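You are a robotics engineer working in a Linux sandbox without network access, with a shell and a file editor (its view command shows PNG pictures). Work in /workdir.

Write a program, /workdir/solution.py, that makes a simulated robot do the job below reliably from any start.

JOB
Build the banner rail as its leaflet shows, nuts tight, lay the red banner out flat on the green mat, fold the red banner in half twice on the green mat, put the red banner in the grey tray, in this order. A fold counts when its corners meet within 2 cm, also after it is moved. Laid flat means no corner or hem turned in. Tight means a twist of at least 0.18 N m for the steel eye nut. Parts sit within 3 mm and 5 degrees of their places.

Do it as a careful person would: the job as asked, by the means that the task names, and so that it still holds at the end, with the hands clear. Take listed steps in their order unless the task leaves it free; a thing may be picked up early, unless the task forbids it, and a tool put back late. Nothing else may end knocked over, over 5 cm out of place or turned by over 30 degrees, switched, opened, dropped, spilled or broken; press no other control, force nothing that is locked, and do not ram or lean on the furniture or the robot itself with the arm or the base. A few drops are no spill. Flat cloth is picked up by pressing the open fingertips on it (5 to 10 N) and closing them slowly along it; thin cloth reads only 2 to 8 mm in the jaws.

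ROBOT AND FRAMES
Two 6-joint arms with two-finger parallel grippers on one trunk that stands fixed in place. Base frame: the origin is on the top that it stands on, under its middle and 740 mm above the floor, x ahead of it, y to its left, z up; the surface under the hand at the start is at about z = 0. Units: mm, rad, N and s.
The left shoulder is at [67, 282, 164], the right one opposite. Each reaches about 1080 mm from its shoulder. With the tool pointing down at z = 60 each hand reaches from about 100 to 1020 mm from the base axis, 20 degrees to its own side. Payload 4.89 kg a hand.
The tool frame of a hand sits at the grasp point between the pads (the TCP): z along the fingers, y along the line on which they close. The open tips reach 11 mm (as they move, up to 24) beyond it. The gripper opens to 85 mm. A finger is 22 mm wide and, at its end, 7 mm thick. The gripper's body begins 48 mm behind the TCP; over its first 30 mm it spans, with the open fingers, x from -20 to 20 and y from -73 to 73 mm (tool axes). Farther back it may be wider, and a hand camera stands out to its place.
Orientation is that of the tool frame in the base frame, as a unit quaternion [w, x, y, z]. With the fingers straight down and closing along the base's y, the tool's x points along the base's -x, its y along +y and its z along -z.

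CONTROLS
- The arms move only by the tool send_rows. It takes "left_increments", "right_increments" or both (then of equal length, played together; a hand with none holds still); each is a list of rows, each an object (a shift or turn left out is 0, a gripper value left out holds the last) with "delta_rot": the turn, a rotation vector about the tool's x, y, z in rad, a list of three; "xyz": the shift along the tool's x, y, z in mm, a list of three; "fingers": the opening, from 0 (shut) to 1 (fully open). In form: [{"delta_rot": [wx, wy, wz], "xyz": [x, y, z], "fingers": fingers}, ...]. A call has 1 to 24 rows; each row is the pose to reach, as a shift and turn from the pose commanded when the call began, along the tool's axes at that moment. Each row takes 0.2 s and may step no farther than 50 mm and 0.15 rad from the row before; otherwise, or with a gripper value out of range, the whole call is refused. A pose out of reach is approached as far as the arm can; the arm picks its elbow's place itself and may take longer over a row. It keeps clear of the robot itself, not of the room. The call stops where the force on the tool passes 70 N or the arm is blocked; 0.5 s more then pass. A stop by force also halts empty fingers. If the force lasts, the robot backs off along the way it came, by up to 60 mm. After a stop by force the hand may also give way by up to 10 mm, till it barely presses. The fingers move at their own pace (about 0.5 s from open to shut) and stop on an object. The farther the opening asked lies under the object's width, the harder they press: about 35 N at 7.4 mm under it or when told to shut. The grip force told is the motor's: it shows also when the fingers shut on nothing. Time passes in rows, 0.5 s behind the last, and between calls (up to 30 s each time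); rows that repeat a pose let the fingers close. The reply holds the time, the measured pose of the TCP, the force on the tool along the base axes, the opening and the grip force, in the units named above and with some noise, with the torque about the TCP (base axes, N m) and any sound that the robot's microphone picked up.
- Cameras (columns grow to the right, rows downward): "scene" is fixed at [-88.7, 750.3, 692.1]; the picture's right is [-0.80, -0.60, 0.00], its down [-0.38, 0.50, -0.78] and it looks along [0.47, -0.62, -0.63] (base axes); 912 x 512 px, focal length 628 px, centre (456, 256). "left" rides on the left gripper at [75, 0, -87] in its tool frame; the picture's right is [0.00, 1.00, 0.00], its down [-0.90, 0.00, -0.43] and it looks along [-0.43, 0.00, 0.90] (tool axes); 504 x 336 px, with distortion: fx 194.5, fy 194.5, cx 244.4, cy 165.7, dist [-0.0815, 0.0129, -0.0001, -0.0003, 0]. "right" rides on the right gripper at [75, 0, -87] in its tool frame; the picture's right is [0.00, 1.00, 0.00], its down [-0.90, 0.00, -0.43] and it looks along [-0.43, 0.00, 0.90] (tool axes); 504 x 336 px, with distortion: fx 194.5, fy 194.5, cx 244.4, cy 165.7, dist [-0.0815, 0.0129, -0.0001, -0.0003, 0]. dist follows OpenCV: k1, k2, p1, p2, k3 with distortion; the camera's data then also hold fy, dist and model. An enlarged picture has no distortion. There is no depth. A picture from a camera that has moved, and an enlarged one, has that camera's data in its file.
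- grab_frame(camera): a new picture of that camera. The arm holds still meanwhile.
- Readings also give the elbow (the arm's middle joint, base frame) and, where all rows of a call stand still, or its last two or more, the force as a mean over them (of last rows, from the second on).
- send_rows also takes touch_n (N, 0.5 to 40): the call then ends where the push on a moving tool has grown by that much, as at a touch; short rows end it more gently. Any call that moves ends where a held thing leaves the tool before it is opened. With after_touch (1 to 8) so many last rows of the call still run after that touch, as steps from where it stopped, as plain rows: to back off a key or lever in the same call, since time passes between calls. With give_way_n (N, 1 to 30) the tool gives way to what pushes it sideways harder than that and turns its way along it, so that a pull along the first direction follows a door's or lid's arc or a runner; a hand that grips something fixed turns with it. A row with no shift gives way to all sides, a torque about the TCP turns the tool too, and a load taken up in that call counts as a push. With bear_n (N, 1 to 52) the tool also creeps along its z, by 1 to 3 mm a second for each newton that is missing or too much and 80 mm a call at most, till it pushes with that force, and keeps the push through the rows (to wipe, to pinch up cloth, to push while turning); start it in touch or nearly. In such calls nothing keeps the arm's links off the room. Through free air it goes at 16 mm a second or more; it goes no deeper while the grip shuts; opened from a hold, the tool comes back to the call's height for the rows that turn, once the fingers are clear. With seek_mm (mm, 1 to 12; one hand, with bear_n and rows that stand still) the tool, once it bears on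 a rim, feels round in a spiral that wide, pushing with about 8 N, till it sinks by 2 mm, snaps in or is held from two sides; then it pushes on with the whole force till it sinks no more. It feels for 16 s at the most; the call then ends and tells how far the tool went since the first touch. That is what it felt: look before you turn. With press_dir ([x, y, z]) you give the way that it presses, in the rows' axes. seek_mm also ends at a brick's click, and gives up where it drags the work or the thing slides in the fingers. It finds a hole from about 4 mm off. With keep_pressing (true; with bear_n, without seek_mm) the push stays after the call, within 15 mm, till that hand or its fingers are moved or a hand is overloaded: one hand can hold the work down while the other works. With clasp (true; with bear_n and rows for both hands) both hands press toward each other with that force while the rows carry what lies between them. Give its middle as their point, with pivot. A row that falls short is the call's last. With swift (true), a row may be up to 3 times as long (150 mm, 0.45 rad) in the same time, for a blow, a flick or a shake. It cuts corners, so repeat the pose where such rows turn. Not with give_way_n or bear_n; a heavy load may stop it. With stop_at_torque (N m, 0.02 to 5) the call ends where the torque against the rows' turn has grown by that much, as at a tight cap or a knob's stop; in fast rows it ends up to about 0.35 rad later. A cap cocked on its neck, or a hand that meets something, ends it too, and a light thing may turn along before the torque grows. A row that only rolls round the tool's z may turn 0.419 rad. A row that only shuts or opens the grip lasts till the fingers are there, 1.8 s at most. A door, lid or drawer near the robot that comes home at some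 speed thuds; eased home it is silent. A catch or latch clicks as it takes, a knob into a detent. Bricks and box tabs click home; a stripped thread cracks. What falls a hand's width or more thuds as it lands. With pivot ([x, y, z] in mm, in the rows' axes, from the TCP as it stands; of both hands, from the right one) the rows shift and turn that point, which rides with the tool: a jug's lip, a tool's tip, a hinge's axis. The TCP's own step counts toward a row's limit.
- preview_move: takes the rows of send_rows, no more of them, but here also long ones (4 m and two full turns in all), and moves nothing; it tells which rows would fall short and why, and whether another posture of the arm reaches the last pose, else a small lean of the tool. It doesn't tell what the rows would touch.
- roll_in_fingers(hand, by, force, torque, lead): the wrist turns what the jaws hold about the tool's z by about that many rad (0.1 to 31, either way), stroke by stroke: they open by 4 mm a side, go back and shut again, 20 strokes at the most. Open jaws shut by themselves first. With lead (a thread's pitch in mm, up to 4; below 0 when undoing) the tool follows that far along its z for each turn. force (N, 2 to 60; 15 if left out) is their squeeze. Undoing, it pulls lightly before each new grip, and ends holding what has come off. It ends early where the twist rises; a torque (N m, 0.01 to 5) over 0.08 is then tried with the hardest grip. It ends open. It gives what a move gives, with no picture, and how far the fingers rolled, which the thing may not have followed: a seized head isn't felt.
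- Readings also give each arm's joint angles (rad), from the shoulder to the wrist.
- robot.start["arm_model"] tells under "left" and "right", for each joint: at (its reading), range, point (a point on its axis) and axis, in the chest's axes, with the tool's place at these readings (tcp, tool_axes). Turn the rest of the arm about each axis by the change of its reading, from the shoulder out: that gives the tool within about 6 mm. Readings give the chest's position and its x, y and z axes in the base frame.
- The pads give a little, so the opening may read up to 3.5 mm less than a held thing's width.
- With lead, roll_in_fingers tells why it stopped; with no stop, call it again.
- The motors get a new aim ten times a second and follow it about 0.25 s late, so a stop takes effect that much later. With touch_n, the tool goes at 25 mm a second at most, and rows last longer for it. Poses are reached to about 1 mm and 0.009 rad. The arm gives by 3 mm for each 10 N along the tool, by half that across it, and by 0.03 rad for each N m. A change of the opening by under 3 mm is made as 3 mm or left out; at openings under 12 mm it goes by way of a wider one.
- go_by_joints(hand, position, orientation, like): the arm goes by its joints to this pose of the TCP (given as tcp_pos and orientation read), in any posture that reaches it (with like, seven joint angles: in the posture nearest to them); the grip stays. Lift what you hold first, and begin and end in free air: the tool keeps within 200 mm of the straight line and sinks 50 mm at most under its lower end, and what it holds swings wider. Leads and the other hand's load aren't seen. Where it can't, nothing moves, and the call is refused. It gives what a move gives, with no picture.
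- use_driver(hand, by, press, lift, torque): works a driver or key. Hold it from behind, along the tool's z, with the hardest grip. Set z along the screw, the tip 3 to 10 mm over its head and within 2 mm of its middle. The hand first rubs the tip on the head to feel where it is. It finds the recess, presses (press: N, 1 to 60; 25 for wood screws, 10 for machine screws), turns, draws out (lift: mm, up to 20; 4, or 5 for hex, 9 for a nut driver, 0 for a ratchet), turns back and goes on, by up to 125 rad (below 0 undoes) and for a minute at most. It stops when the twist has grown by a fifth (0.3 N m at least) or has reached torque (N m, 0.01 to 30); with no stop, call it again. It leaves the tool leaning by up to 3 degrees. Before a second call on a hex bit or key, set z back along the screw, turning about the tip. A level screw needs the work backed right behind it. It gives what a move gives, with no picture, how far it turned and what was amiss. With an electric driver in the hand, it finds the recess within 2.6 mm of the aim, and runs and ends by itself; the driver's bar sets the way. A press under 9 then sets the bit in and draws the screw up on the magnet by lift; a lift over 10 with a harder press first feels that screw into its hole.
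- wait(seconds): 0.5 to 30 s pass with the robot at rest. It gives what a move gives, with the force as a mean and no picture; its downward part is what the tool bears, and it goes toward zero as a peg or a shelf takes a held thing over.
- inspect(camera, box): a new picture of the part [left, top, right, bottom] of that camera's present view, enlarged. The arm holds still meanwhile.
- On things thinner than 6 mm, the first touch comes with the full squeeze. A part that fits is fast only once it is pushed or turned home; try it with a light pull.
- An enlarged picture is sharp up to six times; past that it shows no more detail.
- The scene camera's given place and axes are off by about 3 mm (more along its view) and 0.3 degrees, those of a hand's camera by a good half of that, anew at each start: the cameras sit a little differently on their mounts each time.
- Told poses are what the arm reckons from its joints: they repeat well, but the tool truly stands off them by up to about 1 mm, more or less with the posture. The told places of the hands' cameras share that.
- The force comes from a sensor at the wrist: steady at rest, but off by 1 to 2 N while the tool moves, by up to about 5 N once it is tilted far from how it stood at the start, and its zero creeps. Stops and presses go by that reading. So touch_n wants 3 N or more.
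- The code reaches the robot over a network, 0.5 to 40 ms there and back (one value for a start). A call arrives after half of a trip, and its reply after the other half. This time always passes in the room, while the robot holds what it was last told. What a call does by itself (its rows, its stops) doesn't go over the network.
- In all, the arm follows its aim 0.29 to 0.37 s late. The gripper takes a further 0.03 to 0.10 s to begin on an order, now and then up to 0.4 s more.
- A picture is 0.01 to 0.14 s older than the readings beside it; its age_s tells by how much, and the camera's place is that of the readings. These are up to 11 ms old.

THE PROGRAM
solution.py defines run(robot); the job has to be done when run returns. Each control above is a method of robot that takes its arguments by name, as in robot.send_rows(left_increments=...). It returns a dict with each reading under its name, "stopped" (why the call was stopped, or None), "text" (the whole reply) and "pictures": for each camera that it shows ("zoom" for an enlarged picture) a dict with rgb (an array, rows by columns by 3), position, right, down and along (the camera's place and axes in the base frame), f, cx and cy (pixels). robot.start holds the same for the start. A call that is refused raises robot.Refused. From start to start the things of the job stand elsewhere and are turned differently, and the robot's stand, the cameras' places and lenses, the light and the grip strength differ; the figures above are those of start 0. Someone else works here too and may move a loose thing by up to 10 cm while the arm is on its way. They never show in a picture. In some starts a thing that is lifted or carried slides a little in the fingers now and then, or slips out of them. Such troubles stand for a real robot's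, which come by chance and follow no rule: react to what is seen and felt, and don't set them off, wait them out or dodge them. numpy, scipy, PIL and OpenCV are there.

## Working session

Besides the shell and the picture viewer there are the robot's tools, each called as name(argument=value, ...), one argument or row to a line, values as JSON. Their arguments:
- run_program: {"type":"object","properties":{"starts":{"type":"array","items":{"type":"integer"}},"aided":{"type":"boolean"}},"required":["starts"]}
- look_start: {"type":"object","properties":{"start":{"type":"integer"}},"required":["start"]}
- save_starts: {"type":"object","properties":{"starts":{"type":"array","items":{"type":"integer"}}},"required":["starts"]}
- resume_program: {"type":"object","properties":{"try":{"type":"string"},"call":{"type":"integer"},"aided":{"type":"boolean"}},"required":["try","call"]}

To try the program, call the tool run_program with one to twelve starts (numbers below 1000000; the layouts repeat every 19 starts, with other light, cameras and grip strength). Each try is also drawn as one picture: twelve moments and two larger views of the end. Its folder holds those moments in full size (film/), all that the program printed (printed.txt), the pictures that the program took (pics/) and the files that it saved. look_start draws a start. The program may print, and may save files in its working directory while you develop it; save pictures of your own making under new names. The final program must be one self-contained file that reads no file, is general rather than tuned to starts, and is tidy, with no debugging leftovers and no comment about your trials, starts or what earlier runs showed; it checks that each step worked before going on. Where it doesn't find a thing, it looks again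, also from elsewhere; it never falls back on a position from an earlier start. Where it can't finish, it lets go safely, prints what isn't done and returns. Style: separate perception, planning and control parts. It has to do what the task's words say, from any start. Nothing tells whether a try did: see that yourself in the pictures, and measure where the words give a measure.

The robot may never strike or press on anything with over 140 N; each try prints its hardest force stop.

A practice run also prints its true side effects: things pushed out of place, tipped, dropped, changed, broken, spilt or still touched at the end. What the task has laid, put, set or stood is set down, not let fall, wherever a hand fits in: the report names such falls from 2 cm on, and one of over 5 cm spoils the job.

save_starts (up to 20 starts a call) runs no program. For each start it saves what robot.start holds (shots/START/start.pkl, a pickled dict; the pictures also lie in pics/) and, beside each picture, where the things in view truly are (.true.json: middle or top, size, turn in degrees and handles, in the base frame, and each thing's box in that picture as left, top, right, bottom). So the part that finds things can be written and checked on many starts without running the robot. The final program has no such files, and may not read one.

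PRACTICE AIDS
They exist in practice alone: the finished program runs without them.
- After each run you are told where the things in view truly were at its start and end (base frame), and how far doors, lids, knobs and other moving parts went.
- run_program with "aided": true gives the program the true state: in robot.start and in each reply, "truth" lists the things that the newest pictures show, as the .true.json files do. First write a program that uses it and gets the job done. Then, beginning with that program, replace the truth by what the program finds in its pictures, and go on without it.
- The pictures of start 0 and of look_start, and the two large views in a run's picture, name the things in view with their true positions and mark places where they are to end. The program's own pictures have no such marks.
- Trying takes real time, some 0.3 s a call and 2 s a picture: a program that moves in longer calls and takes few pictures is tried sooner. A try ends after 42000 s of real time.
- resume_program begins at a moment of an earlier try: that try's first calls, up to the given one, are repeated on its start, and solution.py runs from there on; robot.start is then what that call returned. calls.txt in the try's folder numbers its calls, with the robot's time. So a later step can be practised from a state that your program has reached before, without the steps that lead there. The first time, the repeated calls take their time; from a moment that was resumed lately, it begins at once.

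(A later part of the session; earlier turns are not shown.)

```bash
cd /workdir && cat src/45_pinches.py
```

```text
# ======================================================================================
# Planning: where to pinch the banner and how to bring it down
# ======================================================================================

TIP_REACH = finger_reach(0)
NEAREST_REACH = 195.0
SIDE = {"left": 1.0, "right": -1.0}


class Pinch:
    """Where open jaws are set on the cloth; inward runs from the outer finger to the inner one.

    As the jaws close, the hand moves inward by drift times half the opening: with 1 the inner finger
    stays put. The cloth that is to be pulled taut leaves the jaws at the angle slant from inward.
    """

    def __init__(self, hand, spot, inward, yaw, axes, opening, drift):
        self.hand, self.spot, self.inward, self.yaw, self.axes = hand, np.asarray(spot, float), inward, yaw, axes
        self.opening, self.drift, self.slant = opening, drift, 0.0

    def pull_along(self, way):
        self.slant = wrap(heading(way) - heading(self.inward))

    def turn_to_partner(self, mat):
        """Turns so that the pull runs along the mat toward the other hand; returns the angle turned by."""
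        change = wrap(ahead_of(mat) - self.slant) - self.yaw
        self.yaw, self.inward = self.yaw + change, direction(heading(self.inward) + change)
        return change


def on_mat(mat, ahead, left):
    return mat.point(left, -ahead)


def ahead_of(mat):
    return mat.angle - math.pi / 2


def by_tips(tips, axes):
    """The pose at which the shut fingertips are at this point."""
    return tips - TIP_REACH * axes[:, 2], axes


def in_reach(hand, tips, axes):
    """A pose in the air; near its own base the hand has to lean away from it."""
    away = heading(tips[:2] - ARM_BASE[hand])
    for lean in np.arange(0, 0.9, 0.02):
        pose = by_tips(tips, leaned(axes, away, lean))
        if norm((pose[0] - WRIST_TO_TCP * pose[1][:, 2])[:2] - ARM_BASE[hand]) > 278:
            break
    return pose


def aloft(hand, tips, yaw):
    return in_reach(hand, tips, tool(yaw))


def hovering(touch, gap):
    """The pose and opening with which the fingertips stand this far above the mat, on their way to a spot."""
    back = finger_reach(touch.opening) + (gap + 11 * abs(touch.axes[2, 0])) / -touch.axes[2, 2]
    return at_height(touch.spot, MAT_TOP) - back * touch.axes[:, 2], touch.axes, touch.opening


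def stance(hand, spots, yaw, opening, scene, lean=0.0):
    """Axes with which both fingertips can stand on each spot, leaning as little off lean as can be; or None."""
    for change in (0, 0.12, -0.12, 0.24, -0.24, 0.36, -0.36, 0.48, -0.48, 0.6, -0.6):
        poses = [by_tips(at_height(spot, MAT_TOP), tool(yaw, lean + change)) for spot in spots]
        if all(reach_margin(hand, *pose) > 4 and norm(pose[0][:2] - ARM_BASE[hand]) > NEAREST_REACH
               and scene.hand_room(*pose, opening) > 8 and abs(wrist_roll(hand, *pose)) < 2.9 for pose in poses):
            return poses[0][1]
    return None


def pinch_at(hand, spot, inward, scene, opening=44.0, drift=1.0):
    """A pinch whose inner finger is the one that normally faces the other hand, or None if out of reach."""
    for way in heading(inward) + vec(0, 0.13, -0.13, 0.26, -0.26):
        yaw = way + SIDE[hand] * math.pi / 2
        axes = stance(hand, [spot, spot + direction(way) * drift * opening / 2], yaw, opening, scene)
        if axes is not None:
            facing = arm_heading(hand, at_height(spot, 0), axes)
            return Pinch(hand, spot, direction(way), facing + wrap(yaw - facing), axes, opening, drift)
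    return None


def leg_pinch(hand, cloth, tip, legs, scene, further=0.0):
    """A pinch that closes along a hem beside a tip, on the first of these legs that is in reach."""
    for leg in legs:
        spot = tip.xy + leg.along * (40 + further + np.clip(1.4 * tip.gap - 20, 0, 25)) + leg.normal * 10
        depth = np.mean(cloth.depth([spot + leg.along * step for step in (-10, 0, 26)]))
        pinch = pinch_at(hand, spot + leg.normal * np.clip(10 - depth, -6, 8), leg.along, scene)
        if pinch:
            return pinch
    return None


def corner_pinches(cloth, scene, bunch=None):
    """Pinches for the right hand, each with the face that it holds; the likeliest right-handed corner first.

    Tips near the bunch, a place where a pinch took several layers, come last.
    """
    options = []
    for tip in cloth.tips():
        pinch = leg_pinch("right", cloth, tip, [leg for leg in tip.legs[::-1] if leg.length > 0], scene)
        if pinch:
            pinch.pull_along(tip.inward)
            jut = min(norm(tip.xy - cloth.centre), 170)
            bunched = bunch is not None and norm(pinch.spot - bunch) < 100
            options.append((cornerness(tip) + jut / 25 + 2 * cloth.handedness(tip) - 10 * bunched, pinch, tip.front))
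    return [option[1:] for option in sorted(options, key=lambda option: -option[0])]


def heap_pinch(hand, cloth, scene):
    """A wide pinch as near to the middle of the cloth as is in reach, or None."""
    depths = np.where(cloth.mask, cloth.depths, 0)
    while depths.max() > 8:
        spot = cloth.plan.xy[np.unravel_index(depths.argmax(), depths.shape)]
        for angle in (1.6, 0.8, 2.4, 0.0, 3.1):
            pinch = pinch_at(hand, spot, direction(angle), scene, 70.0, 0.0)
            if pinch:
                return pinch
        depths[np.linalg.norm(cloth.plan.xy - spot, axis=-1) < 35] = 0
    return None


def leg_toward(tip, point, agreement):
    """The straight edge of a tip that runs toward a point, or None."""
    leg = max(tip.legs, key=lambda leg: leg.along @ (point - tip.xy))
    return leg if leg.length >= 54 and leg.along @ unit(point - tip.xy) > agreement else None


def long_hems(cloth, mat):
    """Pairs of corners, left and right, with a long hem between them, each with the side it lies on (1: far)."""
    corners, hems = [tip for tip in cloth.tips() if cornerness(tip) > 0.8], []
    for a in corners:
        for b in corners:
            span = b.xy - a.xy
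            if -span @ mat.basis[0] > 0.6 * norm(span) and -40 < norm(span) - BANNER_SIZE[0] < 25:
                legs = leg_toward(a, b.xy, 0.93), leg_toward(b, a.xy, 0.93)
                if all(legs) and legs[0].normal @ legs[1].normal > 0:
                    hems.append((a, b, -np.sign(legs[0].normal @ across(span))))
    return hems


def descent(depth, run):
    """How far on and how high the fingertips go to draw out cloth that hangs by depth, its hem trailing at once."""
    return [(0.0, depth + 14), (18.0, depth - 4), (50.0, depth - 24), (run - 22, 28.0)]


# ======================================================================================
# Planning: the two folds
# ======================================================================================

FOLD_OPENING, FOLD_INSET = 50.0, 10.0
HALF_HANG = 200.0  # from the fingertips down to the hems, with the banner held by its middle


def fold_pinches(sheet, scene):
    """Pinches at both ends of the line that halves the long sides, closing across it; None if out of reach."""
    far, near = (sheet.corners[0] + sheet.corners[3]) / 2, (sheet.corners[1] + sheet.corners[2]) / 2
    pinches, ahead = [], unit(far - near)
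    for hand, spot in zip(HANDS, (far - FOLD_INSET * ahead, near + FOLD_INSET * ahead)):
        axes = stance(hand, [spot], heading(ahead), FOLD_OPENING, scene, 0.1 * SIDE[hand])
        if axes is None:
            return None
        pinches.append(Pinch(hand, spot, across(ahead), heading(ahead), axes, FOLD_OPENING, 0.0))
    return pinches


def no_flatter_than(axes, lean):
    """The axes, raised until the hand leans by no more than this."""
    return leaned(axes, heading(axes[:2, 2]), max(0.0, math.acos(np.clip(-axes[2, 2], -1, 1)) - lean))


class Flap:
    """The far half of the halved banner, whose end of the first fold the left hand still holds.

    It turns about a hinge through the banner's middle. With the hinge aslant, through the loose corners, its
    edge slopes up for the right hand to clamp. Places are given along that edge from the corners, and inward.
    """

    CLAMPED = (57.0, 25.0)
    EAR_RISE, BULGE = 3.0, 15.0

    def __init__(self, far, near, held):
        self.origin, self.half = at_height(far, BANNER_TOP), norm(near - far) / 2
        self.inward = at_height(unit(near - far), 0)
        self.along = np.cross(self.inward, UP)
        self.places = {"left": vec(self.along @ (held - self.origin), self.inward @ (held - self.origin)),
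                       "right": vec(*self.CLAMPED)}

    def turned(self, slant, angle):
        return turn(-angle * (math.cos(slant) * self.along + math.sin(slant) * self.inward))

    def point(self, place, slant, angle):
        middle = self.half * (self.along + self.inward)
        return self.origin + middle + self.turned(slant, angle) @ (place[0] * self.along + place[1] * self.inward - middle)

    def left(self, slant, angle, rise, lean, slack=0.0):
        axes = no_flatter_than(self.turned(slant, angle) @ np.column_stack([self.inward, -UP, -self.along]), lean)
        return in_reach("left", self.point(self.places["left"] - (slack, 0), slant, angle) + rise * UP, axes)

    def right(self, slant, angle, rise, bulge=0.0):
        axes = self.turned(slant, min(angle, 0.55 * angle + 0.7, 2.27)) @ np.column_stack([-self.along, UP, self.inward])
        return in_reach("right", self.point(self.places["right"], slant, angle) + rise * UP - bulge * axes[:, 1], axes)

    def raising(self):
        """Stages in which the left hand stands the corner up."""
        return [{"left": self.left(math.pi / 4, angle, self.EAR_RISE, lean)} for angle, lean in ((0.5, 0.7), (1.05, 0.8), (math.pi / 2, 0.8))]

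    def clamping(self):
        return self.right(math.pi / 4, math.pi / 2, self.EAR_RISE, self.BULGE)

    def turning(self):
        """Stages in which both hands stand the whole half up and lay it over; on the way down it may sag."""
        course = [(0.52, math.pi / 2, 6, 0.95), (0.26, math.pi / 2, 4, 1.0), (0, math.pi / 2, 4, 1.0), (0, 1.96, -4, 0.95),
                  (0, 2.36, -12, 0.85), (0, 2.75, -8, 0.7), (0, math.pi, 9, 0.6)]
        return [{"left": self.left(slant, angle, rise + 4 * (angle > 3), lean, 6 - 4 * (angle > 3)),
                 "right": self.right(slant, angle, rise, 12 * slant)} for slant, angle, rise, lean in course]


def edge_pinch(sheet, scene, opening=54.0, along=45.0):
    """A pinch astride the folded banner's left side, its outer finger just clear of it; None if out of reach."""
    far_left, near_left, near_right, far_right = sheet.corners
    if sheet.sides[0] < sheet.sides[1]:
        return None
    inward = unit(near_right - near_left)
    edge = near_left - inward * max(0.0, BANNER_SIZE[0] / 2 + 2 - sheet.sides[2])
    return pinch_at("right", edge + inward * (opening / 2 - 7) + unit(far_left - near_left) * along, inward, scene, opening)


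# ======================================================================================
# Planning: sliding the open banner over the mat
# ======================================================================================

# Fingertips that press on the cloth at spot and move by shift.
Slide = namedtuple("Slide", "hand spot shift axes opening")


def slide_between(hands, start, end, scene, opening=30.0):
    """A slide for the first of these hands that reaches both places, or None."""
    for hand in hands:
        for yaw in ahead_of(scene.mat) - SIDE[hand] * vec(0, 1.57, 0.8, -0.8, -1.57):
            axes = stance(hand, [start, end], yaw, opening, scene)
            if axes is not None:
                return Slide(hand, start, end - start, axes, opening)
    return None


def wrists_apart(one, another):
    """Whether two hands that slide together keep clear of each other."""
    return all(norm(at_height(one.spot - another.spot + share * (one.shift - another.shift), 0)
                    - (WRIST_TO_TCP + TIP_REACH) * (one.axes[:, 2] - another.axes[:, 2])) > 195 for share in (0, 1))


def slide_pair(hands, moves, scene, opening=30.0):
    """Slides for two hands, each with its start and end, or None if they cannot be made together."""
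    slides = [slide_between([hand], *move, scene, opening) for hand, move in zip(hands, moves)]
    return slides if all(slides) and wrists_apart(*slides) else None


def edge_slides(hands, spot, edge, move_at, scene):
    """Slides at the spot and, on a long edge, at another one further along it; or None."""
    if norm(edge) < BANNER_SIZE.mean():
        slide = slide_between(hands, *move_at(spot), scene)
        return slide and [slide]
    pairs = (slide_pair(hands, [move_at(spot), move_at(spot + share * edge)], scene) for share in (0.83, 0.75, 0.67, 0.6, 0.53))
    return next(filter(None, pairs), None)


def swung(points, centre, shift, angle):
    return centre + shift + (points - centre) @ turn(UP * angle)[:2, :2].T


def scrape_slides(sheet, index, scene):
    """Slides that take a corner which is turned under out past the mat's edge, and others that bring it back.

    The turned piece drops behind the edge and catches there. Where room is short, the next corner lags behind.
    """
    corner, ear, steps = sheet.corners[index], 1.41 * sheet.gaps[index], np.arange(200, 0, -4.0)
    hands = HANDS if index < 2 else HANDS[::-1]
    for behind, beside, lag in ((index ^ 1, 3 - index, 0), (3 - index, index ^ 1, 0), (index ^ 1, 3 - index, 0.5),
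                                (index ^ 1, 3 - index, 1)):
        out, edge = unit(corner - sheet.corners[behind]), sheet.corners[beside] - corner
        past = scene.mat.outside(corner + steps[:, None] * out)
        for step in steps[(past > ear + 8) & (past < ear + 22)]:
            motion = corner, step * out, -lag * step * (out @ across(edge)) / norm(edge) ** 2
            if scene.ground_room(swung(corner + np.linspace(0, 1, 12)[:, None] * edge, *motion)).min() > -4:
                moves = [edge_slides(hands, corner - out * (ear + 30) + unit(edge) * 40, edge,
                                     lambda spot: (spot, swung(spot, *motion)), scene),
                         edge_slides(hands, sheet.corners[behind] + out * 45 + unit(edge) * 35, edge,
                                     lambda spot: (swung(spot, *motion), spot - 5 * out), scene)]
                if all(moves):
                    return moves
    return None


def placing_slides(sheet, scene):
    """Slides that draw the banner by a long side square onto the mat, or None."""
    left, back = scene.mat.local(sheet.corners.mean(0))
    goals = [on_mat(scene.mat, i * BANNER_SIZE[1] / 2 + np.clip(-back, -8, 8), np.clip(left, 0, 40) + j * BANNER_SIZE[0] / 2)
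             for i, j in ((1, 1), (-1, 1), (-1, -1), (1, -1))]
    for insets in sorted(((a, b) for a in range(25, 130, 25) for b in range(25, 130, 25)), key=sum):
        moves = [[corners[k] + (inset + 0.7 * sheet.gaps[k]) * unit(corners[3 - k] - corners[k])
                  + (25 + 0.7 * sheet.gaps[k]) * unit(corners[k ^ 1] - corners[k]) for corners in (sheet.corners, goals)]
                 for k, inset in zip((0, 3) if back > 0 else (1, 2), insets)]
        slides = slide_pair(HANDS, moves, scene)
        if slides:
            return slides
    return None


def corner_wipes(sheet, scene):
    """For each pair of corners, left and right, the wipes out over their tips that are in reach."""
    pairs = []
    for pair in ((0, 3), (1, 2)):
        wipes = []
        for hand, index in zip(HANDS, pair):
            corner, tip = sheet.corners[index], sheet.tips[index]
            out = unit(unit(corner - sheet.corners[index - 1]) + unit(corner - sheet.corners[index - 3]))
            end = (tip.xy if tip.gap and norm(tip.xy - corner) < 14 else corner) + 4 * out
            shift = out * np.clip(3.2 * sheet.gaps[index], 50, 115)
            axes = stance(hand, [end - shift, end], heading(-out), 0.0, scene)
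            if axes is not None:
                wipes.append(Slide(hand, end - shift, shift, axes, 0.0))
        pairs.append(wipes)
    return [wipes for wipes in pairs if wipes]


def stretch_slides(sheet, scene, avoid):
    """The side to pull, and slides for both hands that draw it out from the opposite one and keep all on the mat."""
    options = []
    for side in range(4):
        a, b, c, d = np.roll(sheet.corners, 1 - side, 0)
        along, (length, depth) = unit(c - d), np.roll(BANNER_SIZE, side)
        out = -across(along)
        for pull in range(6, 140, 12):
            ends = [(c + d) / 2 + out * (pull + depth) + along * way * length / 2 for way in (-1, 1)]
            overhang = scene.mat.outside(ends + [c + out * pull, d + out * pull]).max()
            cost = (abs(norm(c - d) - length) + sheet.dents[side - 2] + 3 * max(0.0, overhang + 6) + 0.1 * pull
                    + 10 * (side % 2) + 15 * (side == avoid))
            moves = []
            for corner, end, way, gap in zip((a, b), ends, (-1, 1), np.roll(sheet.gaps, 1 - side)):
                inset = -(17 + 0.7 * gap) * (way * along + out)
                moves.append((corner + inset, end + inset + 2 * way * along))
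            options.append((cost, side, sorted(moves, key=lambda move: -move[0] @ (0.5, 1))))
    for _, side, moves in sorted(options, key=lambda option: option[0])[:20]:
        slides = slide_pair(HANDS, moves, scene, 14.0)
        if slides:
            return side, slides
    return None, None
```

```bash
cd /workdir && cat src/10_geometry.py src/50_arms.py src/52_eyes.py src/80_run.py
```

```text
import math
from collections import namedtuple

import cv2
import numpy as np
from scipy import ndimage, optimize
from scipy.spatial.transform import Rotation

# ======================================================================================
# Geometry
# ======================================================================================

UP = np.array([0.0, 0.0, 1.0])
TOOL_DOWN = np.diag([-1.0, 1.0, -1.0])
HANDS = ("left", "right")


class Failed(Exception):
    """A step of the job cannot be completed."""


class Mishap(Exception):
    """An attempt went wrong; another one may succeed."""


def vec(*values):
    return np.array(values, float)


def unit(v):
    v = np.asarray(v, float)
    return v / max(np.linalg.norm(v), 1e-9)


def norm(v):
    return float(np.linalg.norm(v))


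def at_height(p, z):
    return vec(p[0], p[1], z)


def heading(v):
    return math.atan2(v[1], v[0])


def direction(angle):
    return vec(math.cos(angle), math.sin(angle))


def across(v):
    return vec(-v[1], v[0])


def wrap(angle, period=2 * math.pi):
    return (angle + period / 2) % period - period / 2


def turn(rotvec):
    return Rotation.from_rotvec(rotvec).as_matrix()


def rotvec_of(matrix):
    return Rotation.from_matrix(matrix).as_rotvec()


def tool(yaw=0.0, pitch=0.0):
    """Tool axes, fingers down. The camera faces along yaw; pitch > 0 leans the hand that way."""
    return turn([0, 0, yaw]) @ turn([0, pitch, 0]) @ TOOL_DOWN


def other(hand):
    return "right" if hand == "left" else "left"


# The arms: base axes, the side on which the wrist is set off, and link lengths.
ARM_BASE = {"left": vec(60, 420), "right": vec(60, -420)}
WRIST_SIDE = {"left": -1.0, "right": 1.0}
WRIST_OFFSET, WRIST_TO_TCP = 133.0, 242.0


def finger_reach(opening):
    """How far the fingertips stand beyond the TCP."""
    return 24.0 - 13.0 * (opening / 85.0) ** 2.5


def arm_heading(hand, position, axes=TOOL_DOWN):
    """The direction in which the arm's plane points when its hand has this pose."""
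    wrist = (position - WRIST_TO_TCP * axes[:, 2])[:2] - ARM_BASE[hand]
    return heading(wrist) - WRIST_SIDE[hand] * math.asin(min(1.0, WRIST_OFFSET / norm(wrist)))


def split_yaw(axes):
    """Returns yaw and lean (a rotation vector) with axes = Rz(yaw) turn(lean) TOOL_DOWN."""
    _, _, z, w = Rotation.from_matrix(axes @ TOOL_DOWN).as_quat()
    yaw = wrap(2 * math.atan2(z, w))
    return yaw, rotvec_of(turn([0, 0, -yaw]) @ axes @ TOOL_DOWN)


def wrist_roll(hand, position, axes):
    return wrap(split_yaw(axes)[0] - arm_heading(hand, position, axes))


def swing_path(hand, start, end, count=12):
    """Poses between two poses that circle the arm's base and keep the wrist within its range."""
    ends = []
    for p, r in (start, end):
        offset = p[:2] - ARM_BASE[hand]
        bearing = wrap(heading(offset) + WRIST_SIDE[hand] * 0.6) - WRIST_SIDE[hand] * 0.6
        facing = bearing + wrap(arm_heading(hand, p, r) - bearing)
        ends.append(np.r_[bearing, norm(offset), p[2], facing + wrist_roll(hand, p, r), split_yaw(r)[1]])
    poses = []
    for k in range(1, count + 1):
        v = ends[0] + (ends[1] - ends[0]) * k / count
        poses.append((at_height(ARM_BASE[hand] + v[1] * direction(v[0]), v[2]),
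                      turn([0, 0, v[3]]) @ turn(v[4:]) @ TOOL_DOWN))
    return poses


def leveled(axes):
    return tool(split_yaw(axes)[0])

# ======================================================================================
# Control: the two arms
# ======================================================================================

class Arms:
    """Moves the hands to poses in the base frame and keeps the newest readings."""

    ROWS = 24
    GIVE = 0.4  # mm for each newton along the tool

    def __init__(self, robot):
        self.robot = robot
        self.state = robot.start
        self.leaflet = None
        self.aim = {hand: (self.position(hand), self.axes(hand)) for hand in HANDS}

    def call(self, control, **arguments):
        try:
            reply = getattr(self.robot, control)(**arguments)
        except self.robot.Refused as refusal:
            raise Mishap(f"the robot refused {control}: {refusal}") from refusal
        if "left_tcp_pos" in reply:
            self.state = reply
        return reply

    def position(self, hand):
        return np.array(self.state[hand + "_tcp_pos"], float)

    def axes(self, hand):
        w, x, y, z = self.state[hand + "_orientation"]
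        return Rotation.from_quat([x, y, z, w]).as_matrix()

    def width(self, hand):
        return float(self.state[hand + "_width"])

    def force(self, hand):
        return np.array(self.state.get(hand + "_mean force", self.state[hand + "_ft_force"]), float)

    def torque(self, hand):
        return np.array(self.state[hand + "_ft_torque"], float)

    def joints(self, hand):
        return np.array(self.state[hand + "_joint angles"], float)

    def rows(self, hand, poses):
        """The rows for poses (position, axes, opening or None), counted from the commanded pose."""
        p0, r0 = self.aim[hand]
        return [{"xyz": (r0.T @ (p - p0)).tolist(), "delta_rot": rotvec_of(r0.T @ r).tolist(),
                 **({} if opening is None else {"fingers": float(np.clip(opening / 85.0, 0, 1))})}
                for p, r, opening in poses]

    def note_aim(self, hand, asked, stopped, pressing):
        """Keeps track of the commanded pose, which stops and presses move away from the pose asked."""
        (p, r), force = (self.position(hand), self.axes(hand)), self.force(hand)
        if stopped or norm(p - asked[0]) > 2.5 + self.GIVE * norm(force) + 100 * pressing:
            asked = (p, r)
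        if pressing:
            self.aim[hand] = (asked[0] + r[:, 2] * ((p - self.GIVE * force - asked[0]) @ r[:, 2]), asked[1])
        else:
            trust = 0.25 * (norm(force) < 2.5)
            self.aim[hand] = (asked[0] + trust * (p - asked[0]), asked[1] @ turn(trust * rotvec_of(asked[1].T @ r)))

    def play(self, tracks, **options):
        """Runs equally long lists of (position, axes, opening or None), one pose a row."""
        for first in range(0, len(next(iter(tracks.values()))), self.ROWS):
            parts = {hand: poses[first:first + self.ROWS] for hand, poses in tracks.items()}
            reply = self.call("send_rows", **{hand + "_increments": self.rows(hand, poses)
                                              for hand, poses in parts.items()}, **options)
            for hand, poses in parts.items():
                self.note_aim(hand, poses[-1], reply["stopped"], "bear_n" in options)
            if reply["stopped"] or any(norm(self.aim[hand][0] - poses[-1][0]) > 2 for hand, poses in parts.items()):
                break
        return reply

    def follow(self, stages, step=48.0, swing=0.145, **options):
        """Passes through stages, each {hand: (position, axes, opening)}; None keeps a value."""
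        hands = [hand for hand in HANDS if any(hand in stage for stage in stages)]
        now = dict(self.aim)
        tracks = {hand: [] for hand in hands}
        for stage in stages:
            legs = {}
            for hand in hands:
                p0, r0 = now[hand]
                p, r, opening = (tuple(stage.get(hand, ())) + (None,) * 3)[:3]
                now[hand] = (p0 if p is None else np.asarray(p, float), r0 if r is None else r)
                legs[hand] = (p0, r0, now[hand][0] - p0, rotvec_of(r0.T @ now[hand][1]), opening)
            pace = stage.get("step", step)
            count = max([stage.get("rows", 1)] + [
                math.ceil(max(norm(leg[2]) / pace, norm(leg[3]) / swing) - 1e-6) for leg in legs.values()])
            for hand, (p0, r0, shift, rotation, opening) in legs.items():
                tracks[hand] += [(p0 + shift * k / count, r0 @ turn(rotation * k / count), opening)
                                 for k in range(1, count + 1)]
        if max([step] + [stage.get("step", 0) for stage in stages]) > 50 or swing > 0.15:
            options["swift"] = True
        return self.play(tracks, **options)

    def move(self, hand, position=None, axes=None, opening=None, **options):
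        return self.follow([{hand: (position, axes, opening)}], **options)

    def shift(self, hand, offset, opening=None, **options):
        return self.move(hand, self.aim[hand][0] + offset, None, opening, **options)

    def roll(self, hand, angle, pace, **options):
        """Turns a hand about its own axis, by pace a row."""
        (p, r), count = self.aim[hand], max(2, math.ceil(abs(angle) / pace))
        return self.play({hand: [(p, r @ turn(UP * angle * k / count), None) for k in range(1, count + 1)]}, **options)

    def route(self, hand, goal, clearance):
        return plan_route(hand, self.aim[hand], goal, clearance, self.leaflet)

    def travel(self, goals, clearance=140.0, step=90.0, swing=0.3, opening=None):
        """Takes hands to {hand: (position, axes)} in arcs, no lower than clearance on the way."""
        routes = {hand: self.route(hand, goal, clearance) for hand, goal in goals.items()}
        costs = {hand: np.cumsum([0.0] + [
            max(norm(b[0] - a[0]) / step, norm(rotvec_of(a[1].T @ b[1])) / swing, 1e-4)
            for a, b in zip(route, route[1:])]) for hand, route in routes.items()}
        count = math.ceil(max(cost[-1] for cost in costs.values()) + 0.8)
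        shares = np.cumsum([0.6] + [1.0] * (count - 2) + [0.6])[:count]
        tracks = {}
        for hand, route in routes.items():
            marks = np.interp(shares / shares[-1] * costs[hand][-1], costs[hand], np.arange(len(route)))
            tracks[hand] = []
            for mark in marks:
                k = min(int(mark), len(route) - 2)
                (p0, r0), (p1, r1), part = route[k], route[k + 1], mark - k
                tracks[hand].append((p0 + (p1 - p0) * part, r0 @ turn(rotvec_of(r0.T @ r1) * part), opening))
        self.play(tracks, **({"swift": True} if step > 48 or swing > 0.145 else {}))
        for hand, goal in goals.items():
            self.expect_at(hand, goal[0])

    def expect_at(self, hand, position, tolerance=10.0):
        if norm(self.position(hand) - position) > tolerance:
            raise Mishap(f"the {hand} hand did not get where it was sent")

    def can_follow(self, hand, poses):
        rows = self.rows(hand, [(p, r, None) for p, r in poses])
        return self.call("preview_move", **{hand + "_increments": rows})["text"].startswith("every row")

# ======================================================================================
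# Control: looking round
# ======================================================================================

class Eyes:
    """Takes pictures with the hand cameras."""

    def __init__(self, arms):
        self.arms = arms
        self.mount = {hand: np.zeros(6) for hand in HANDS}
        self.sample = {hand: (self.whole(hand), arms.position(hand), arms.axes(hand)) for hand in HANDS}

    def whole(self, hand):
        return View(self.arms.call("grab_frame", camera=hand)["pictures"][hand], self.mount[hand])

    def pixels_of(self, hand, points):
        """Where points lie in the hand camera's present view."""
        view, position, axes = self.sample[hand]
        return view.project((points - self.arms.position(hand)) @ self.arms.axes(hand) @ axes.T + position)

    def enlarge(self, hand, points):
        pixels = self.pixels_of(hand, np.array(points, float))
        size = np.array(self.sample[hand][0].rgb.shape[1::-1])
        low = np.clip(pixels.min(0), 0, size - 40)
        high = np.clip(pixels.max(0), low + 30, size)
        picture = self.arms.call("inspect", camera=hand, box=[*low.tolist(), *high.tolist()])["pictures"]["zoom"]
        return View(picture, self.mount[hand])

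    def area(self, hand, centre, half, z=0.0):
        return self.enlarge(hand, [at_height(centre + half * vec(i, j), z) for i in (-1, 1) for j in (-1, 1)])

    def spot(self, hand, point, radius):
        return self.enlarge(hand, circle(point, UP, radius, radius / 2)[:, :3])


PART_RADII = {"flat spacer": 9.0, "tipped spacer": 11.0, "lying nut": 20.0, "standing nut": 15.0}


class Scene:
    """What has been seen on the table; posts are the tops of mounted nuts, missed the grasps that failed."""

    def __init__(self):
        self.mat = self.rail = self.strip = self.leaflet = self.tray = self.overview = None
        self.parts, self.posts, self.missed = [], [], []

    def floor_at(self, xy):
        return MAT_TOP if self.mat.outside(xy) < 0 else 0.0

    def covered(self):
        """The ground that the rail in its cradle and the loose strip take up."""
        boxes = [Box(self.rail.xy, self.rail.angle, RAIL_SIZE + (16, 16))] if self.rail else []
        return boxes + ([Box(self.strip.xy, self.strip.angle, STRIP_SIZE)] if self.strip else [])

    def hand_room(self, position, axes, opening):
        """How far a hand that stands on the table stays from the leaflet, the finished rail and the tray's rim."""
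        body, tips = (position + points @ axes.T for points in (HAND_CORNERS, fingertip_corners(opening + 16)))
        gaps = [leaflet_clearance(self.leaflet, position, axes), body[:, 2].min() - MAT_TOP]
        if self.rail:
            cradle = self.covered()[0]
            gaps += [np.maximum(cradle.outside(body), body[:, 2] - 85).min(), cradle.outside(tips).min()]
        if self.tray:
            gaps += [np.maximum(self.tray.outside(body), body[:, 2] - TRAY_RIM).min() - 4,
                     max(self.tray.outside(tips).min(), -self.tray.outside(tips).max() - 4)]
        return min(gaps)

    def ground_room(self, points):
        """How far points on the table lie from what stands round the mat."""
        boxes = self.covered() + [box for box in (self.leaflet, self.tray) if box]
        return np.min([box.outside(points) for box in boxes], 0)

    def rail_is_clear_of(self, part):
        return self.rail is None or self.rail.outside(part.xy) > 0

    def room_at(self, points, wanted):
        """How far the points are from all things but the wanted one."""
        gaps = [box.outside(points).min() for box in self.covered() if norm(box.xy - wanted.xy) > 10]
        gaps += [np.linalg.norm(points[:, :2] - part.xy, axis=1).min() - PART_RADII[part.kind]
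                 for part in self.parts if norm(part.xy - wanted.xy) > 15]
        return min(gaps, default=100.0)

    def forget(self, xy):
        self.parts = [part for part in self.parts if norm(part.xy - xy) > 22]

    def note(self, part):
        self.forget(part.xy)
        self.parts.append(part)

    def free_spot(self, size):
        """A bare box on the mat, as near to the rail as can be; its long side lies across the mat."""
        plan = Plan(self.overview, self.mat.xy, MAT_SIZE / 2, MAT_TOP, 3.0, self.mat.angle)
        taken = plan.xy[morph(plan.colours()[0] > 0.2, cv2.MORPH_OPEN, 1)]
        taken = np.vstack([taken.reshape(-1, 2)] + [part.xy for part in self.parts])
        spots = []
        for along in np.arange(-220, 221, 20):
            for side in (0, 40, -40, 80, -80) if size[0] < 150 else (0,):
                box = Box(self.mat.point(along, side), self.mat.angle - math.pi / 2, size)
                room = min([30.0, *box.outside(taken)])
                reach = min(reach_margin(hand, at_height(box.xy, 30), TOOL_DOWN) for hand in HANDS)
                spots.append((norm(box.xy - self.rail.xy) - 20 * room - 5 * min(reach, 40), box))
        return min(spots, key=lambda spot: spot[0])[1]


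# ======================================================================================
# The job
# ======================================================================================

def let_go_safely(bench, banner):
    """Sets down whatever is held and lifts the hands clear."""
    try:
        if bench.held:
            bench.recover()
        elif bench.scene.mat:
            banner.fingers.recover()
    except (Mishap, Failed) as trouble:
        print("the hands are not clear:", trouble)


def run(robot):
    arms, scene = Arms(robot), Scene()
    eyes = Eyes(arms)
    bench, banner = Bench(arms, eyes, scene), BannerJob(arms, eyes, scene)
    undone = "the rail, and laying out, folding and putting away the banner"
    try:
        bench.overview()
        RailBuilder(arms, eyes, scene, bench).build()
        undone = "the banner is not folded in the tray"
        banner.do()
    except (Mishap, Failed) as trouble:
        let_go_safely(bench, banner)
        print(f"not done: {undone} ({trouble})")
    else:
        print("done: the rail is built and the banner lies folded in the tray")
```

```bash
cd /workdir && cat src/30_banner.py src/40_grasps.py
```

```text
# ======================================================================================
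# Perception: the banner
# ======================================================================================

BANNER_SIZE, BANNER_TOP = vec(434, 275), 4.5
OUTLINE_STEP = 2.0
EAR_GAP = 8.5
BORDER_INSET, PRINT_WARMTH = 17.0, 0.6
# Stretches of the outline (from, to, allowed miss) in which a straight edge is sought beside a tip.
EDGE_FITS = ((8, 80, 2.6), (26, 90, 2.2), (8, 80, 4.0), (8, 54, 2.2), (6, 34, 2.0))
BLUNT_FITS = ((26, 90, 2.6), (44, 108, 2.6))

# An edge that leaves a tip: its direction, its normal into the cloth, how far it runs straight,
# and whether the border printed on the banner's front runs beside it.
Leg = namedtuple("Leg", "along normal length bordered")
# A place where the outline juts out. If it has two straight legs, xy is where they meet and gap how far
# the cloth stays from there. The first leg lies clockwise of the second; front tells which face is up.
Tip = namedtuple("Tip", "xy angle inward legs gap front")


def redness(rgb):
    logs = np.log(rgb.astype(np.float32) + 4)
    return logs[..., 0] - logs[..., 1]


def fit_line(points):
    """A point on the best line, its direction from the first point to the last, and the worst miss."""
    middle = points.mean(0)
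    along = np.linalg.svd(points - middle, full_matrices=False)[2][0]
    along = along * np.sign(along @ (points[-1] - points[0]))
    return middle, along, float(np.abs((points - middle) @ across(along)).max())


def meet(a, u, b, v):
    return a + u * ((b - a) @ across(v)) / (u @ across(v))


class Cloth:
    """The banner seen from above: its mask in a plan and its outline, counterclockwise."""

    def __init__(self, plan, mask):
        self.plan, self.mask, self.redness = plan, mask, redness(plan.rgb)
        green = plan.seen & (plan.colours()[0] < -0.4)
        self.front_redness = (np.median(self.redness[green]) if green.sum() > 100 else -0.4) + 1.41
        self.area, self.centre = mask.sum() * plan.pitch ** 2, plan.xy[mask].mean(0)
        self.cut_off = bool((morph(mask, cv2.MORPH_DILATE, 2) & ~np.pad(plan.seen[1:-1, 1:-1], 1)).any())
        self.depths = (ndimage.distance_transform_edt(mask) - ndimage.distance_transform_edt(~mask)) * plan.pitch
        ring = max(cv2.findContours(mask.astype(np.uint8), cv2.RETR_EXTERNAL, cv2.CHAIN_APPROX_NONE)[0], key=len)
        ring = ndimage.gaussian_filter1d(plan.point(ring[::-1, 0]), 1.0, axis=0, mode="wrap")
        lengths = np.r_[0, np.cumsum(np.linalg.norm(np.diff(ring, axis=0), axis=1))]
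        marks = np.arange(0, lengths[-1], OUTLINE_STEP)
        self.outline = np.stack([np.interp(marks, lengths, ring[:, k]) for k in (0, 1)], 1)

    def depth(self, points):
        """How far the points lie within the outline; below 0 outside."""
        return self.sample(self.depths, np.atleast_2d(points))

    def stretch(self, index, start, end):
        """The outline from start to end millimetres on from a point of it."""
        steps = np.arange(start, end + np.sign(end - start), np.sign(end - start) * OUTLINE_STEP) / OUTLINE_STEP
        return self.outline[(index + steps.astype(int)) % len(self.outline)]

    def sample(self, image, points):
        return ndimage.map_coordinates(image, np.moveaxis(self.plan.pixel(points), -1, 0)[::-1], order=1, mode="nearest")

    def straight_run(self, index, way, fits):
        """A point on the straight edge that leaves a point of the outline, its direction and its length."""
        for start, end, slack in fits:
            point, along, miss = fit_line(self.stretch(index, way * start, way * end))
            if miss < slack:
                return point, along, end
        return point, along, 0

    def leg(self, xy, along, normal, length):
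        steps = np.arange(26, np.clip(length, 34, 64), 3.0)[:, None, None]
        insets = (BORDER_INSET + np.arange(-5, 6, 1.0))[None, :, None]
        paleness = -self.sample(self.redness, xy + along * steps + normal * insets)
        beside = -self.sample(self.redness, xy + along * steps[:, 0] + normal * 7)
        return Leg(along, normal, length, bool(np.mean(paleness.max(1) - beside > 0.3) > 0.7))

    def tip_at(self, index):
        xy, gap = self.outline[index], 0.0
        close, beyond = ([self.straight_run(index, way, fits) for way in (1, -1)] for fits in (EDGE_FITS, BLUNT_FITS))
        for runs, skew, farthest in ((close, 0.3, 32), ((close[0], beyond[1]), 0.25, 45), ((beyond[0], close[1]), 0.25, 45),
                                     (close, 0.6, 32)):
            (a, u, length_u), (b, v, length_v) = runs
            angle = (heading(v) - heading(u)) % (2 * math.pi)
            if min(length_u, length_v) > 0 and abs(angle - math.pi / 2) < skew and norm(meet(a, u, b, v) - xy) < farthest:
                xy = meet(a, u, b, v)
                gap = self.distance_to(xy)
                break
        near = self.mask & (np.linalg.norm(self.plan.xy - xy, axis=-1) < 60 + gap)
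        legs = (self.leg(xy, u, across(u), length_u), self.leg(xy, v, -across(v), length_v))
        front = np.percentile(self.redness[near & (self.depths > 1)], 65) > self.front_redness
        return Tip(xy, angle, unit(self.plan.xy[near].mean(0) - xy), legs, gap, bool(front))

    def tips(self):
        back, ahead = (np.roll(self.outline, shift, 0) - self.outline for shift in (13, -13))
        angles = (np.arctan2(back[:, 1], back[:, 0]) - np.arctan2(ahead[:, 1], ahead[:, 0])) % (2 * math.pi)
        sharpest = (angles == ndimage.minimum_filter1d(angles, 33, mode="wrap")) & (angles < 2.6)
        tips = []
        for tip in sorted(map(self.tip_at, np.flatnonzero(sharpest)), key=cornerness, reverse=True):
            if all(norm(tip.xy - better.xy) > 15 for better in tips):
                tips.append(tip)
        return tips

    def distance_to(self, xy):
        return float(np.linalg.norm(self.outline - xy, axis=1).min())

    def handedness(self, tip):
        """1 if a long hem seems to leave a tip as its second leg, -1 if as its first, else 0."""
        steps = np.arange(50, 470, 10.0)
        first, second = (10 * np.cumprod(self.depth(tip.xy + 12 * leg.normal + steps[:, None] * leg.along) > -0.06 * steps).sum()
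                         for leg in tip.legs)
        return int(np.sign(second - first)) if max(first, second) > 280 else 0


def cornerness(tip):
    """How surely a tip is one of the banner's own corners, lying open: above 2 it can be trusted."""
    shorter, longer = sorted(leg.length for leg in tip.legs)
    borders = sum(leg.bordered for leg in tip.legs)
    score = 1.0 + min(shorter, 60) / 40 - (longer < 54) - tip.gap / 25 - max(0.0, abs(tip.angle - math.pi / 2) - 0.12) / 0.2
    return max(score, -1.0) + ((-2.0, -1.0, 2.0)[borders] if tip.front or borders else 0.0)


def find_cloth(view, ground, centre, half, pitch=1.5, z=BANNER_TOP):
    """The banner within half of centre, or None. On the ground (mat or tray) its pale print is told from what is bare."""
    plan = Plan(view, centre, half, z, pitch)
    red = plan.seen & (plan.colours()[0] > 0.3)
    warm, near = warmth(cv2.GaussianBlur(plan.rgb, (0, 0), 0.7)), morph(red, cv2.MORPH_DILATE, 30 / pitch)
    within = plan.seen & (ground.outside(plan.xy) < -4)
    bare = warm[within & ~morph(red, cv2.MORPH_DILATE, 8 / pitch)]
    pale = within & near & (warm > (np.percentile(bare, 30) + PRINT_WARMTH) / 2) if bare.size else red
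    mask = morph(red, cv2.MORPH_CLOSE, 4 / pitch) | pale
    mask = largest(ndimage.binary_fill_holes(morph(mask, cv2.MORPH_OPEN, 1)))
    return Cloth(plan, mask) if mask.sum() * pitch ** 2 > 600 else None


class Sheet:
    """Four straight edges fitted to a cloth: corners far left, near left, near right and far right.

    Side k ends at corner k. A corner's gap is the cloth missing there, a side's dent how much it wavers.
    """

    def __init__(self, cloth, mat):
        box = box_round(cloth.plan, cloth.mask)
        frame = Box(box.xy, mat.angle + wrap(box.angle - mat.angle, math.pi / 2), (0, 0))
        local, self.cloth, self.dents, lines = frame.local(cloth.outline), cloth, [], []
        half = np.ptp(local, axis=0) / 2
        for axis, sign in ((1, -1), (0, 1), (1, 1), (0, -1)):
            along, out = local[:, 1 - axis], sign * local[:, axis]
            edge = (out > 0.3 * half[axis]) & (np.abs(along) < max(half[1 - axis] - 32, 0.5 * half[1 - axis]))
            points = cloth.outline[edge if edge.sum() > 5 else out > 0].astype(np.float32)
            dx, dy, x, y = cv2.fitLine(points, cv2.DIST_HUBER, 2.0, 0.01, 0.01).ravel()
            lines.append((vec(x, y), vec(dx, dy)))
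            self.dents.append(float(np.ptp((points - (x, y)) @ vec(-dy, dx))))
        self.corners = np.array([meet(*lines[k], *lines[(k + 1) % 4]) for k in range(4)])
        self.tips = [self.tip_near(corner) for corner in self.corners]
        self.gaps = [min(cloth.distance_to(corner), tip.gap or math.inf) for corner, tip in zip(self.corners, self.tips)]
        self.front = bool(np.percentile(cloth.redness[cloth.mask], 65) > cloth.front_redness)
        self.sides = np.linalg.norm(np.roll(self.corners, 1, 0) - self.corners, axis=1)
        self.skew = abs(norm(self.corners[0] - self.corners[2]) - norm(self.corners[1] - self.corners[3]))

    def tip_near(self, corner):
        cloth = self.cloth
        return cloth.tip_at(np.linalg.norm(cloth.outline - corner - 20 * unit(corner - cloth.centre), axis=1).argmin())

    def matches(self, size, slack, gap, dent):
        """Whether it is a rectangle of this size (far side first), within these limits."""
        return (np.abs(self.sides - np.tile(size, 2)).max() < slack and self.skew < 2 * slack
                and max(self.gaps) < gap and max(self.dents) < dent)

    def lies_on(self, box, margin=4.0):
        return box.outside(self.corners).max() < margin

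    def is_open(self):
        return self.matches(BANNER_SIZE, 42, 48, 38)

    def is_flat(self):
        return self.matches(BANNER_SIZE, 9, EAR_GAP, 9.5)

    def has_even_hems(self):
        """Whether the right side is as long, as straight and as sharp at its corners as a single short hem."""
        return abs(self.sides[3] - BANNER_SIZE[1]) < 13 and max(self.gaps[2:]) < 12 and self.dents[3] < 14

    def is_quartered(self):
        size = BANNER_SIZE / 2 + (2, 0)
        return self.matches(size, 22, 16, 36) or self.matches(size[::-1], 22, 16, 36)


# ======================================================================================
# Perception: the tray
# ======================================================================================

TRAY_SIZE, TRAY_RIM, TRAY_FLOOR = vec(322, 222), 36.0, 4.0


def beside(mat):
    """Where the search for the tray begins."""
    return Box(mat.point(-430), mat.angle - math.pi / 2, TRAY_SIZE)


def find_tray(view, guess, half):
    """The tray within half of a guessed one, or None; what the picture leaves open stays as guessed."""
    plan = Plan(view, guess.xy, half + 220, TRAY_RIM, 4.0)
    hues, grey, light = plan.colours()
    plain = np.abs(hues) < 0.25
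    known = view.shows(view.project(np.dstack([plan.xy, np.full(hues.shape, TRAY_RIM)])), past_fingers=True)
    darkest = max(-0.15, np.percentile(np.where(plain & known, light, -1.0)[known], 90) - 0.75) if known.any() else 0.0
    tray = plain & (grey > np.where(light > 0.4, 0.35, 0.6)) & (light > darkest)
    ground = (hues < -0.4) | (plain & (grey < 0.35) & (light > -0.6))
    evidence = (known * (1.0 * tray - ground)).astype(np.float32)
    cut = np.ceil(np.ones(2) * half / plan.pitch).astype(int)
    best = (-math.inf,)
    for turned in np.arange(-0.7, 0.71, 0.035):
        box = Box(guess.xy, guess.angle + turned, TRAY_SIZE)
        edges = [at_height(box.point(*(TRAY_SIZE / 2 - inset) * (i, j)), z)
                 for i in (-1, 1) for j in (-1, 1) for inset, z in ((0, TRAY_RIM), (6, 0.0))]
        pattern = cv2.fillConvexPoly(np.zeros(hues.shape, np.float32), cv2.convexHull(plan.cast(edges)), 1)
        scores = cv2.matchTemplate(evidence, pattern[cut[1]:-cut[1], cut[0]:-cut[0]], cv2.TM_CCORR)
        shifts = (np.stack(np.meshgrid(*map(np.arange, scores.shape[::-1])), -1) - cut) * plan.pitch
        scores = scores - 1.5 * np.linalg.norm(shifts, axis=-1) - 150 * abs(turned)
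        best = max(best, (scores.max(), turned, *((peak(scores) - cut) * plan.pitch)))
    found = Box(guess.xy + best[2:], guess.angle + best[1], TRAY_SIZE)
    within = evidence[found.outside(plan.xy) < 0]
    return found if (within > 0).sum() > 0.2 * within.size and (within < 0).sum() < 0.06 * within.size else None

# ======================================================================================
# Planning: routes, and grasps for the rigid parts
# ======================================================================================

HAND_CORNERS = np.array([(x, s * y, z) for s in (-1, 1) for x, y, z in (
    (20, 73, -48), (-20, 73, -48), (100, 25, -70), (45, 45, -110), (-45, 45, -110))], float)

# A way to hold a part: where along it and how high, the hand's turn to it, the width there, the
# opening with which the fingers come down, and how far their tips stay above the floor.
Hold = namedtuple("Hold", "offset height turn width opening tips")
HOLDS = {"strip": [Hold(0, 7, 0, 28, 42, 2)],
         "flat spacer": [Hold(0, 7, 0, 18, 30, 2)],
         "tipped spacer": [Hold(0, 7, 0, 18, 30, 2)],
         "lying nut": [Hold(-16.5, 12, 0, 22, 31, 2), Hold(10, 6, 0, 28.6, 37, 1.2), Hold(1, 4, math.pi / 2, 40, 48, 0.6)],
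         "standing nut": [Hold(0, EYE_HEIGHT, 0, 6, 24, 17)]}


def fingertip_corners(opening):
    return np.array([(x, s * (opening / 2 + y), finger_reach(opening))
                     for s in (-1, 1) for x in (-11, 0, 11) for y in (0, 7)], float)


def leaflet_clearance(leaflet, position, axes, opening=50.0):
    """How far the hand stays from the leaflet's slope."""
    if leaflet is None:
        return 100.0
    points = position + np.vstack([HAND_CORNERS, fingertip_corners(opening)]) @ axes.T
    along, side = leaflet.local(points).T
    slope = LEAFLET_SLOPE * np.minimum(LEAFLET_DEPTH / 2 - side, LEAFLET_DEPTH)
    over = (points[:, 2] - slope) / math.hypot(1, LEAFLET_SLOPE)
    return float(np.maximum(over, np.abs(along) - leaflet.size[0] / 2).min())


def plan_route(hand, start, goal, clearance, leaflet):
    """Poses from start to goal: up and away from the other arm's base, round the own one, and down."""
    ends = []
    for p, r in (start, goal):
        away = p[:2] - ARM_BASE[other(hand)]
        gate = ARM_BASE[other(hand)] + unit(away) * max(norm(away), 230.0)
        ends.append((at_height(gate if p[2] < clearance else p, max(p[2], clearance)), r))
    swing = [ends[0]] + swing_path(hand, *ends)
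    lifted = [(p + UP * 1.7 * max(0.0, 25 - leaflet_clearance(leaflet, p, r)), r) for p, r in swing]
    return [start] + lifted + [goal]


def leaned(axes, towards, angle):
    return turn(at_height(across(direction(towards)), 0) * angle) @ axes


def reach_margin(hand, position, axes):
    """How far a pose lies within the ring round the arm's base in which the wrist can be."""
    radius = norm((position - WRIST_TO_TCP * axes[:, 2])[:2] - ARM_BASE[hand])
    return min(radius - 268.0, 903.0 - radius)


class Grasp:
    """A way to take a part: yaw is the hand's heading before it leans by lean toward the heading towards."""

    def __init__(self, part, hold, hand, yaw, towards=0.0, lean=0.0):
        self.part, self.hold, self.hand, self.yaw, self.towards, self.lean = part, hold, hand, yaw, towards, lean
        self.axes = leaned(tool(yaw), towards, lean)
        corners = np.vstack([fingertip_corners(hold.opening), fingertip_corners(hold.width)]) @ self.axes.T
        aim = at_height(part.xy + hold.offset * direction(part.angle), part.floor + hold.height)
        back = (part.floor + hold.tips - corners[:, 2].min() - aim[2]) / self.axes[2, 2]
        self.position = aim + self.axes[:, 2] * back
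        self.hover = self.position - 55 * self.axes[:, 2]

    def renewed(self, part):
        """The same grasp for a new sighting of the part."""
        turned = 0.0 if part.kind == "flat spacer" else wrap(part.angle - self.part.angle, math.pi)
        return Grasp(part, self.hold, self.hand, self.yaw + turned, self.towards + turned, self.lean)

    def is_plain(self):
        return self.hand == "right" and self.lean == 0 and self.hold is HOLDS[self.part.kind][0]

    def resembles(self, grasp):
        return (self.hand == grasp.hand and norm(self.position - grasp.position) < 8
                and abs(math.sin(self.yaw - grasp.yaw)) < 0.3)


def grasp_cost(grasp, scene):
    tips = grasp.position + fingertip_corners(grasp.hold.opening) @ grasp.axes.T
    room = scene.room_at(tips, grasp.part)
    body = grasp.position + HAND_CORNERS @ grasp.axes.T
    crowded = max(0.0, 130.0 - np.linalg.norm(body[:, :2] - ARM_BASE[other(grasp.hand)], axis=1).min())
    posts = [(post - grasp.position) @ grasp.axes for post in scene.posts]
    return (4 * grasp.lean + 2.6 * (grasp.hand == "left") + (not grasp.is_plain())
            + 1.5 * HOLDS[grasp.part.kind].index(grasp.hold)
            + 0.1 * abs(wrist_roll(grasp.hand, grasp.position, grasp.axes))
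            + 0.3 * max(0.0, 6.0 - room) + 6 * (room < 0) + 0.01 * crowded
            + 6 * sum(abs(x) < 40 and abs(y) < 85 and z < -42 for x, y, z in posts)
            + 2 * sum(grasp.resembles(missed) for missed in scene.missed))


def leans_for(part, hand, yaw):
    """The leans (towards, angle) worth trying for a grasp."""
    if part.kind == "tipped spacer":
        return [(yaw, 0.45), (yaw + math.pi, 0.45)]
    ways = [yaw, yaw + math.pi]
    if part.kind == "lying nut":
        ways += [heading(part.xy - ARM_BASE["left"]), heading(ARM_BASE[hand] - part.xy)]
    return [(0.0, 0.0)] + [(towards, lean) for towards in ways for lean in (0.2, 0.35, 0.5)
                           if lean < 0.4 or abs(math.sin(towards - yaw)) < 0.7]


def grasp_options(part, scene):
    """Grasps of a part that look reachable, the best first."""
    if part.kind == "flat spacer":
        yaws = heading(part.xy - ARM_BASE["left"]) + np.arange(12) * math.pi / 6
    else:
        yaws = part.angle + vec(0, math.pi)
    grasps = [Grasp(part, hold, hand, yaw, *lean) for hold in HOLDS[part.kind] for hand in HANDS
              for yaw in yaws + hold.turn for lean in leans_for(part, hand, yaw)]
    return sorted((grasp for grasp in grasps
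                   if reach_margin(grasp.hand, grasp.position, grasp.axes) > 0
                   and abs(wrist_roll(grasp.hand, grasp.position, grasp.axes)) < 2.9
                   and leaflet_clearance(scene.leaflet, grasp.position, grasp.axes, grasp.hold.opening) > 6),
                  key=lambda grasp: grasp_cost(grasp, scene))
```

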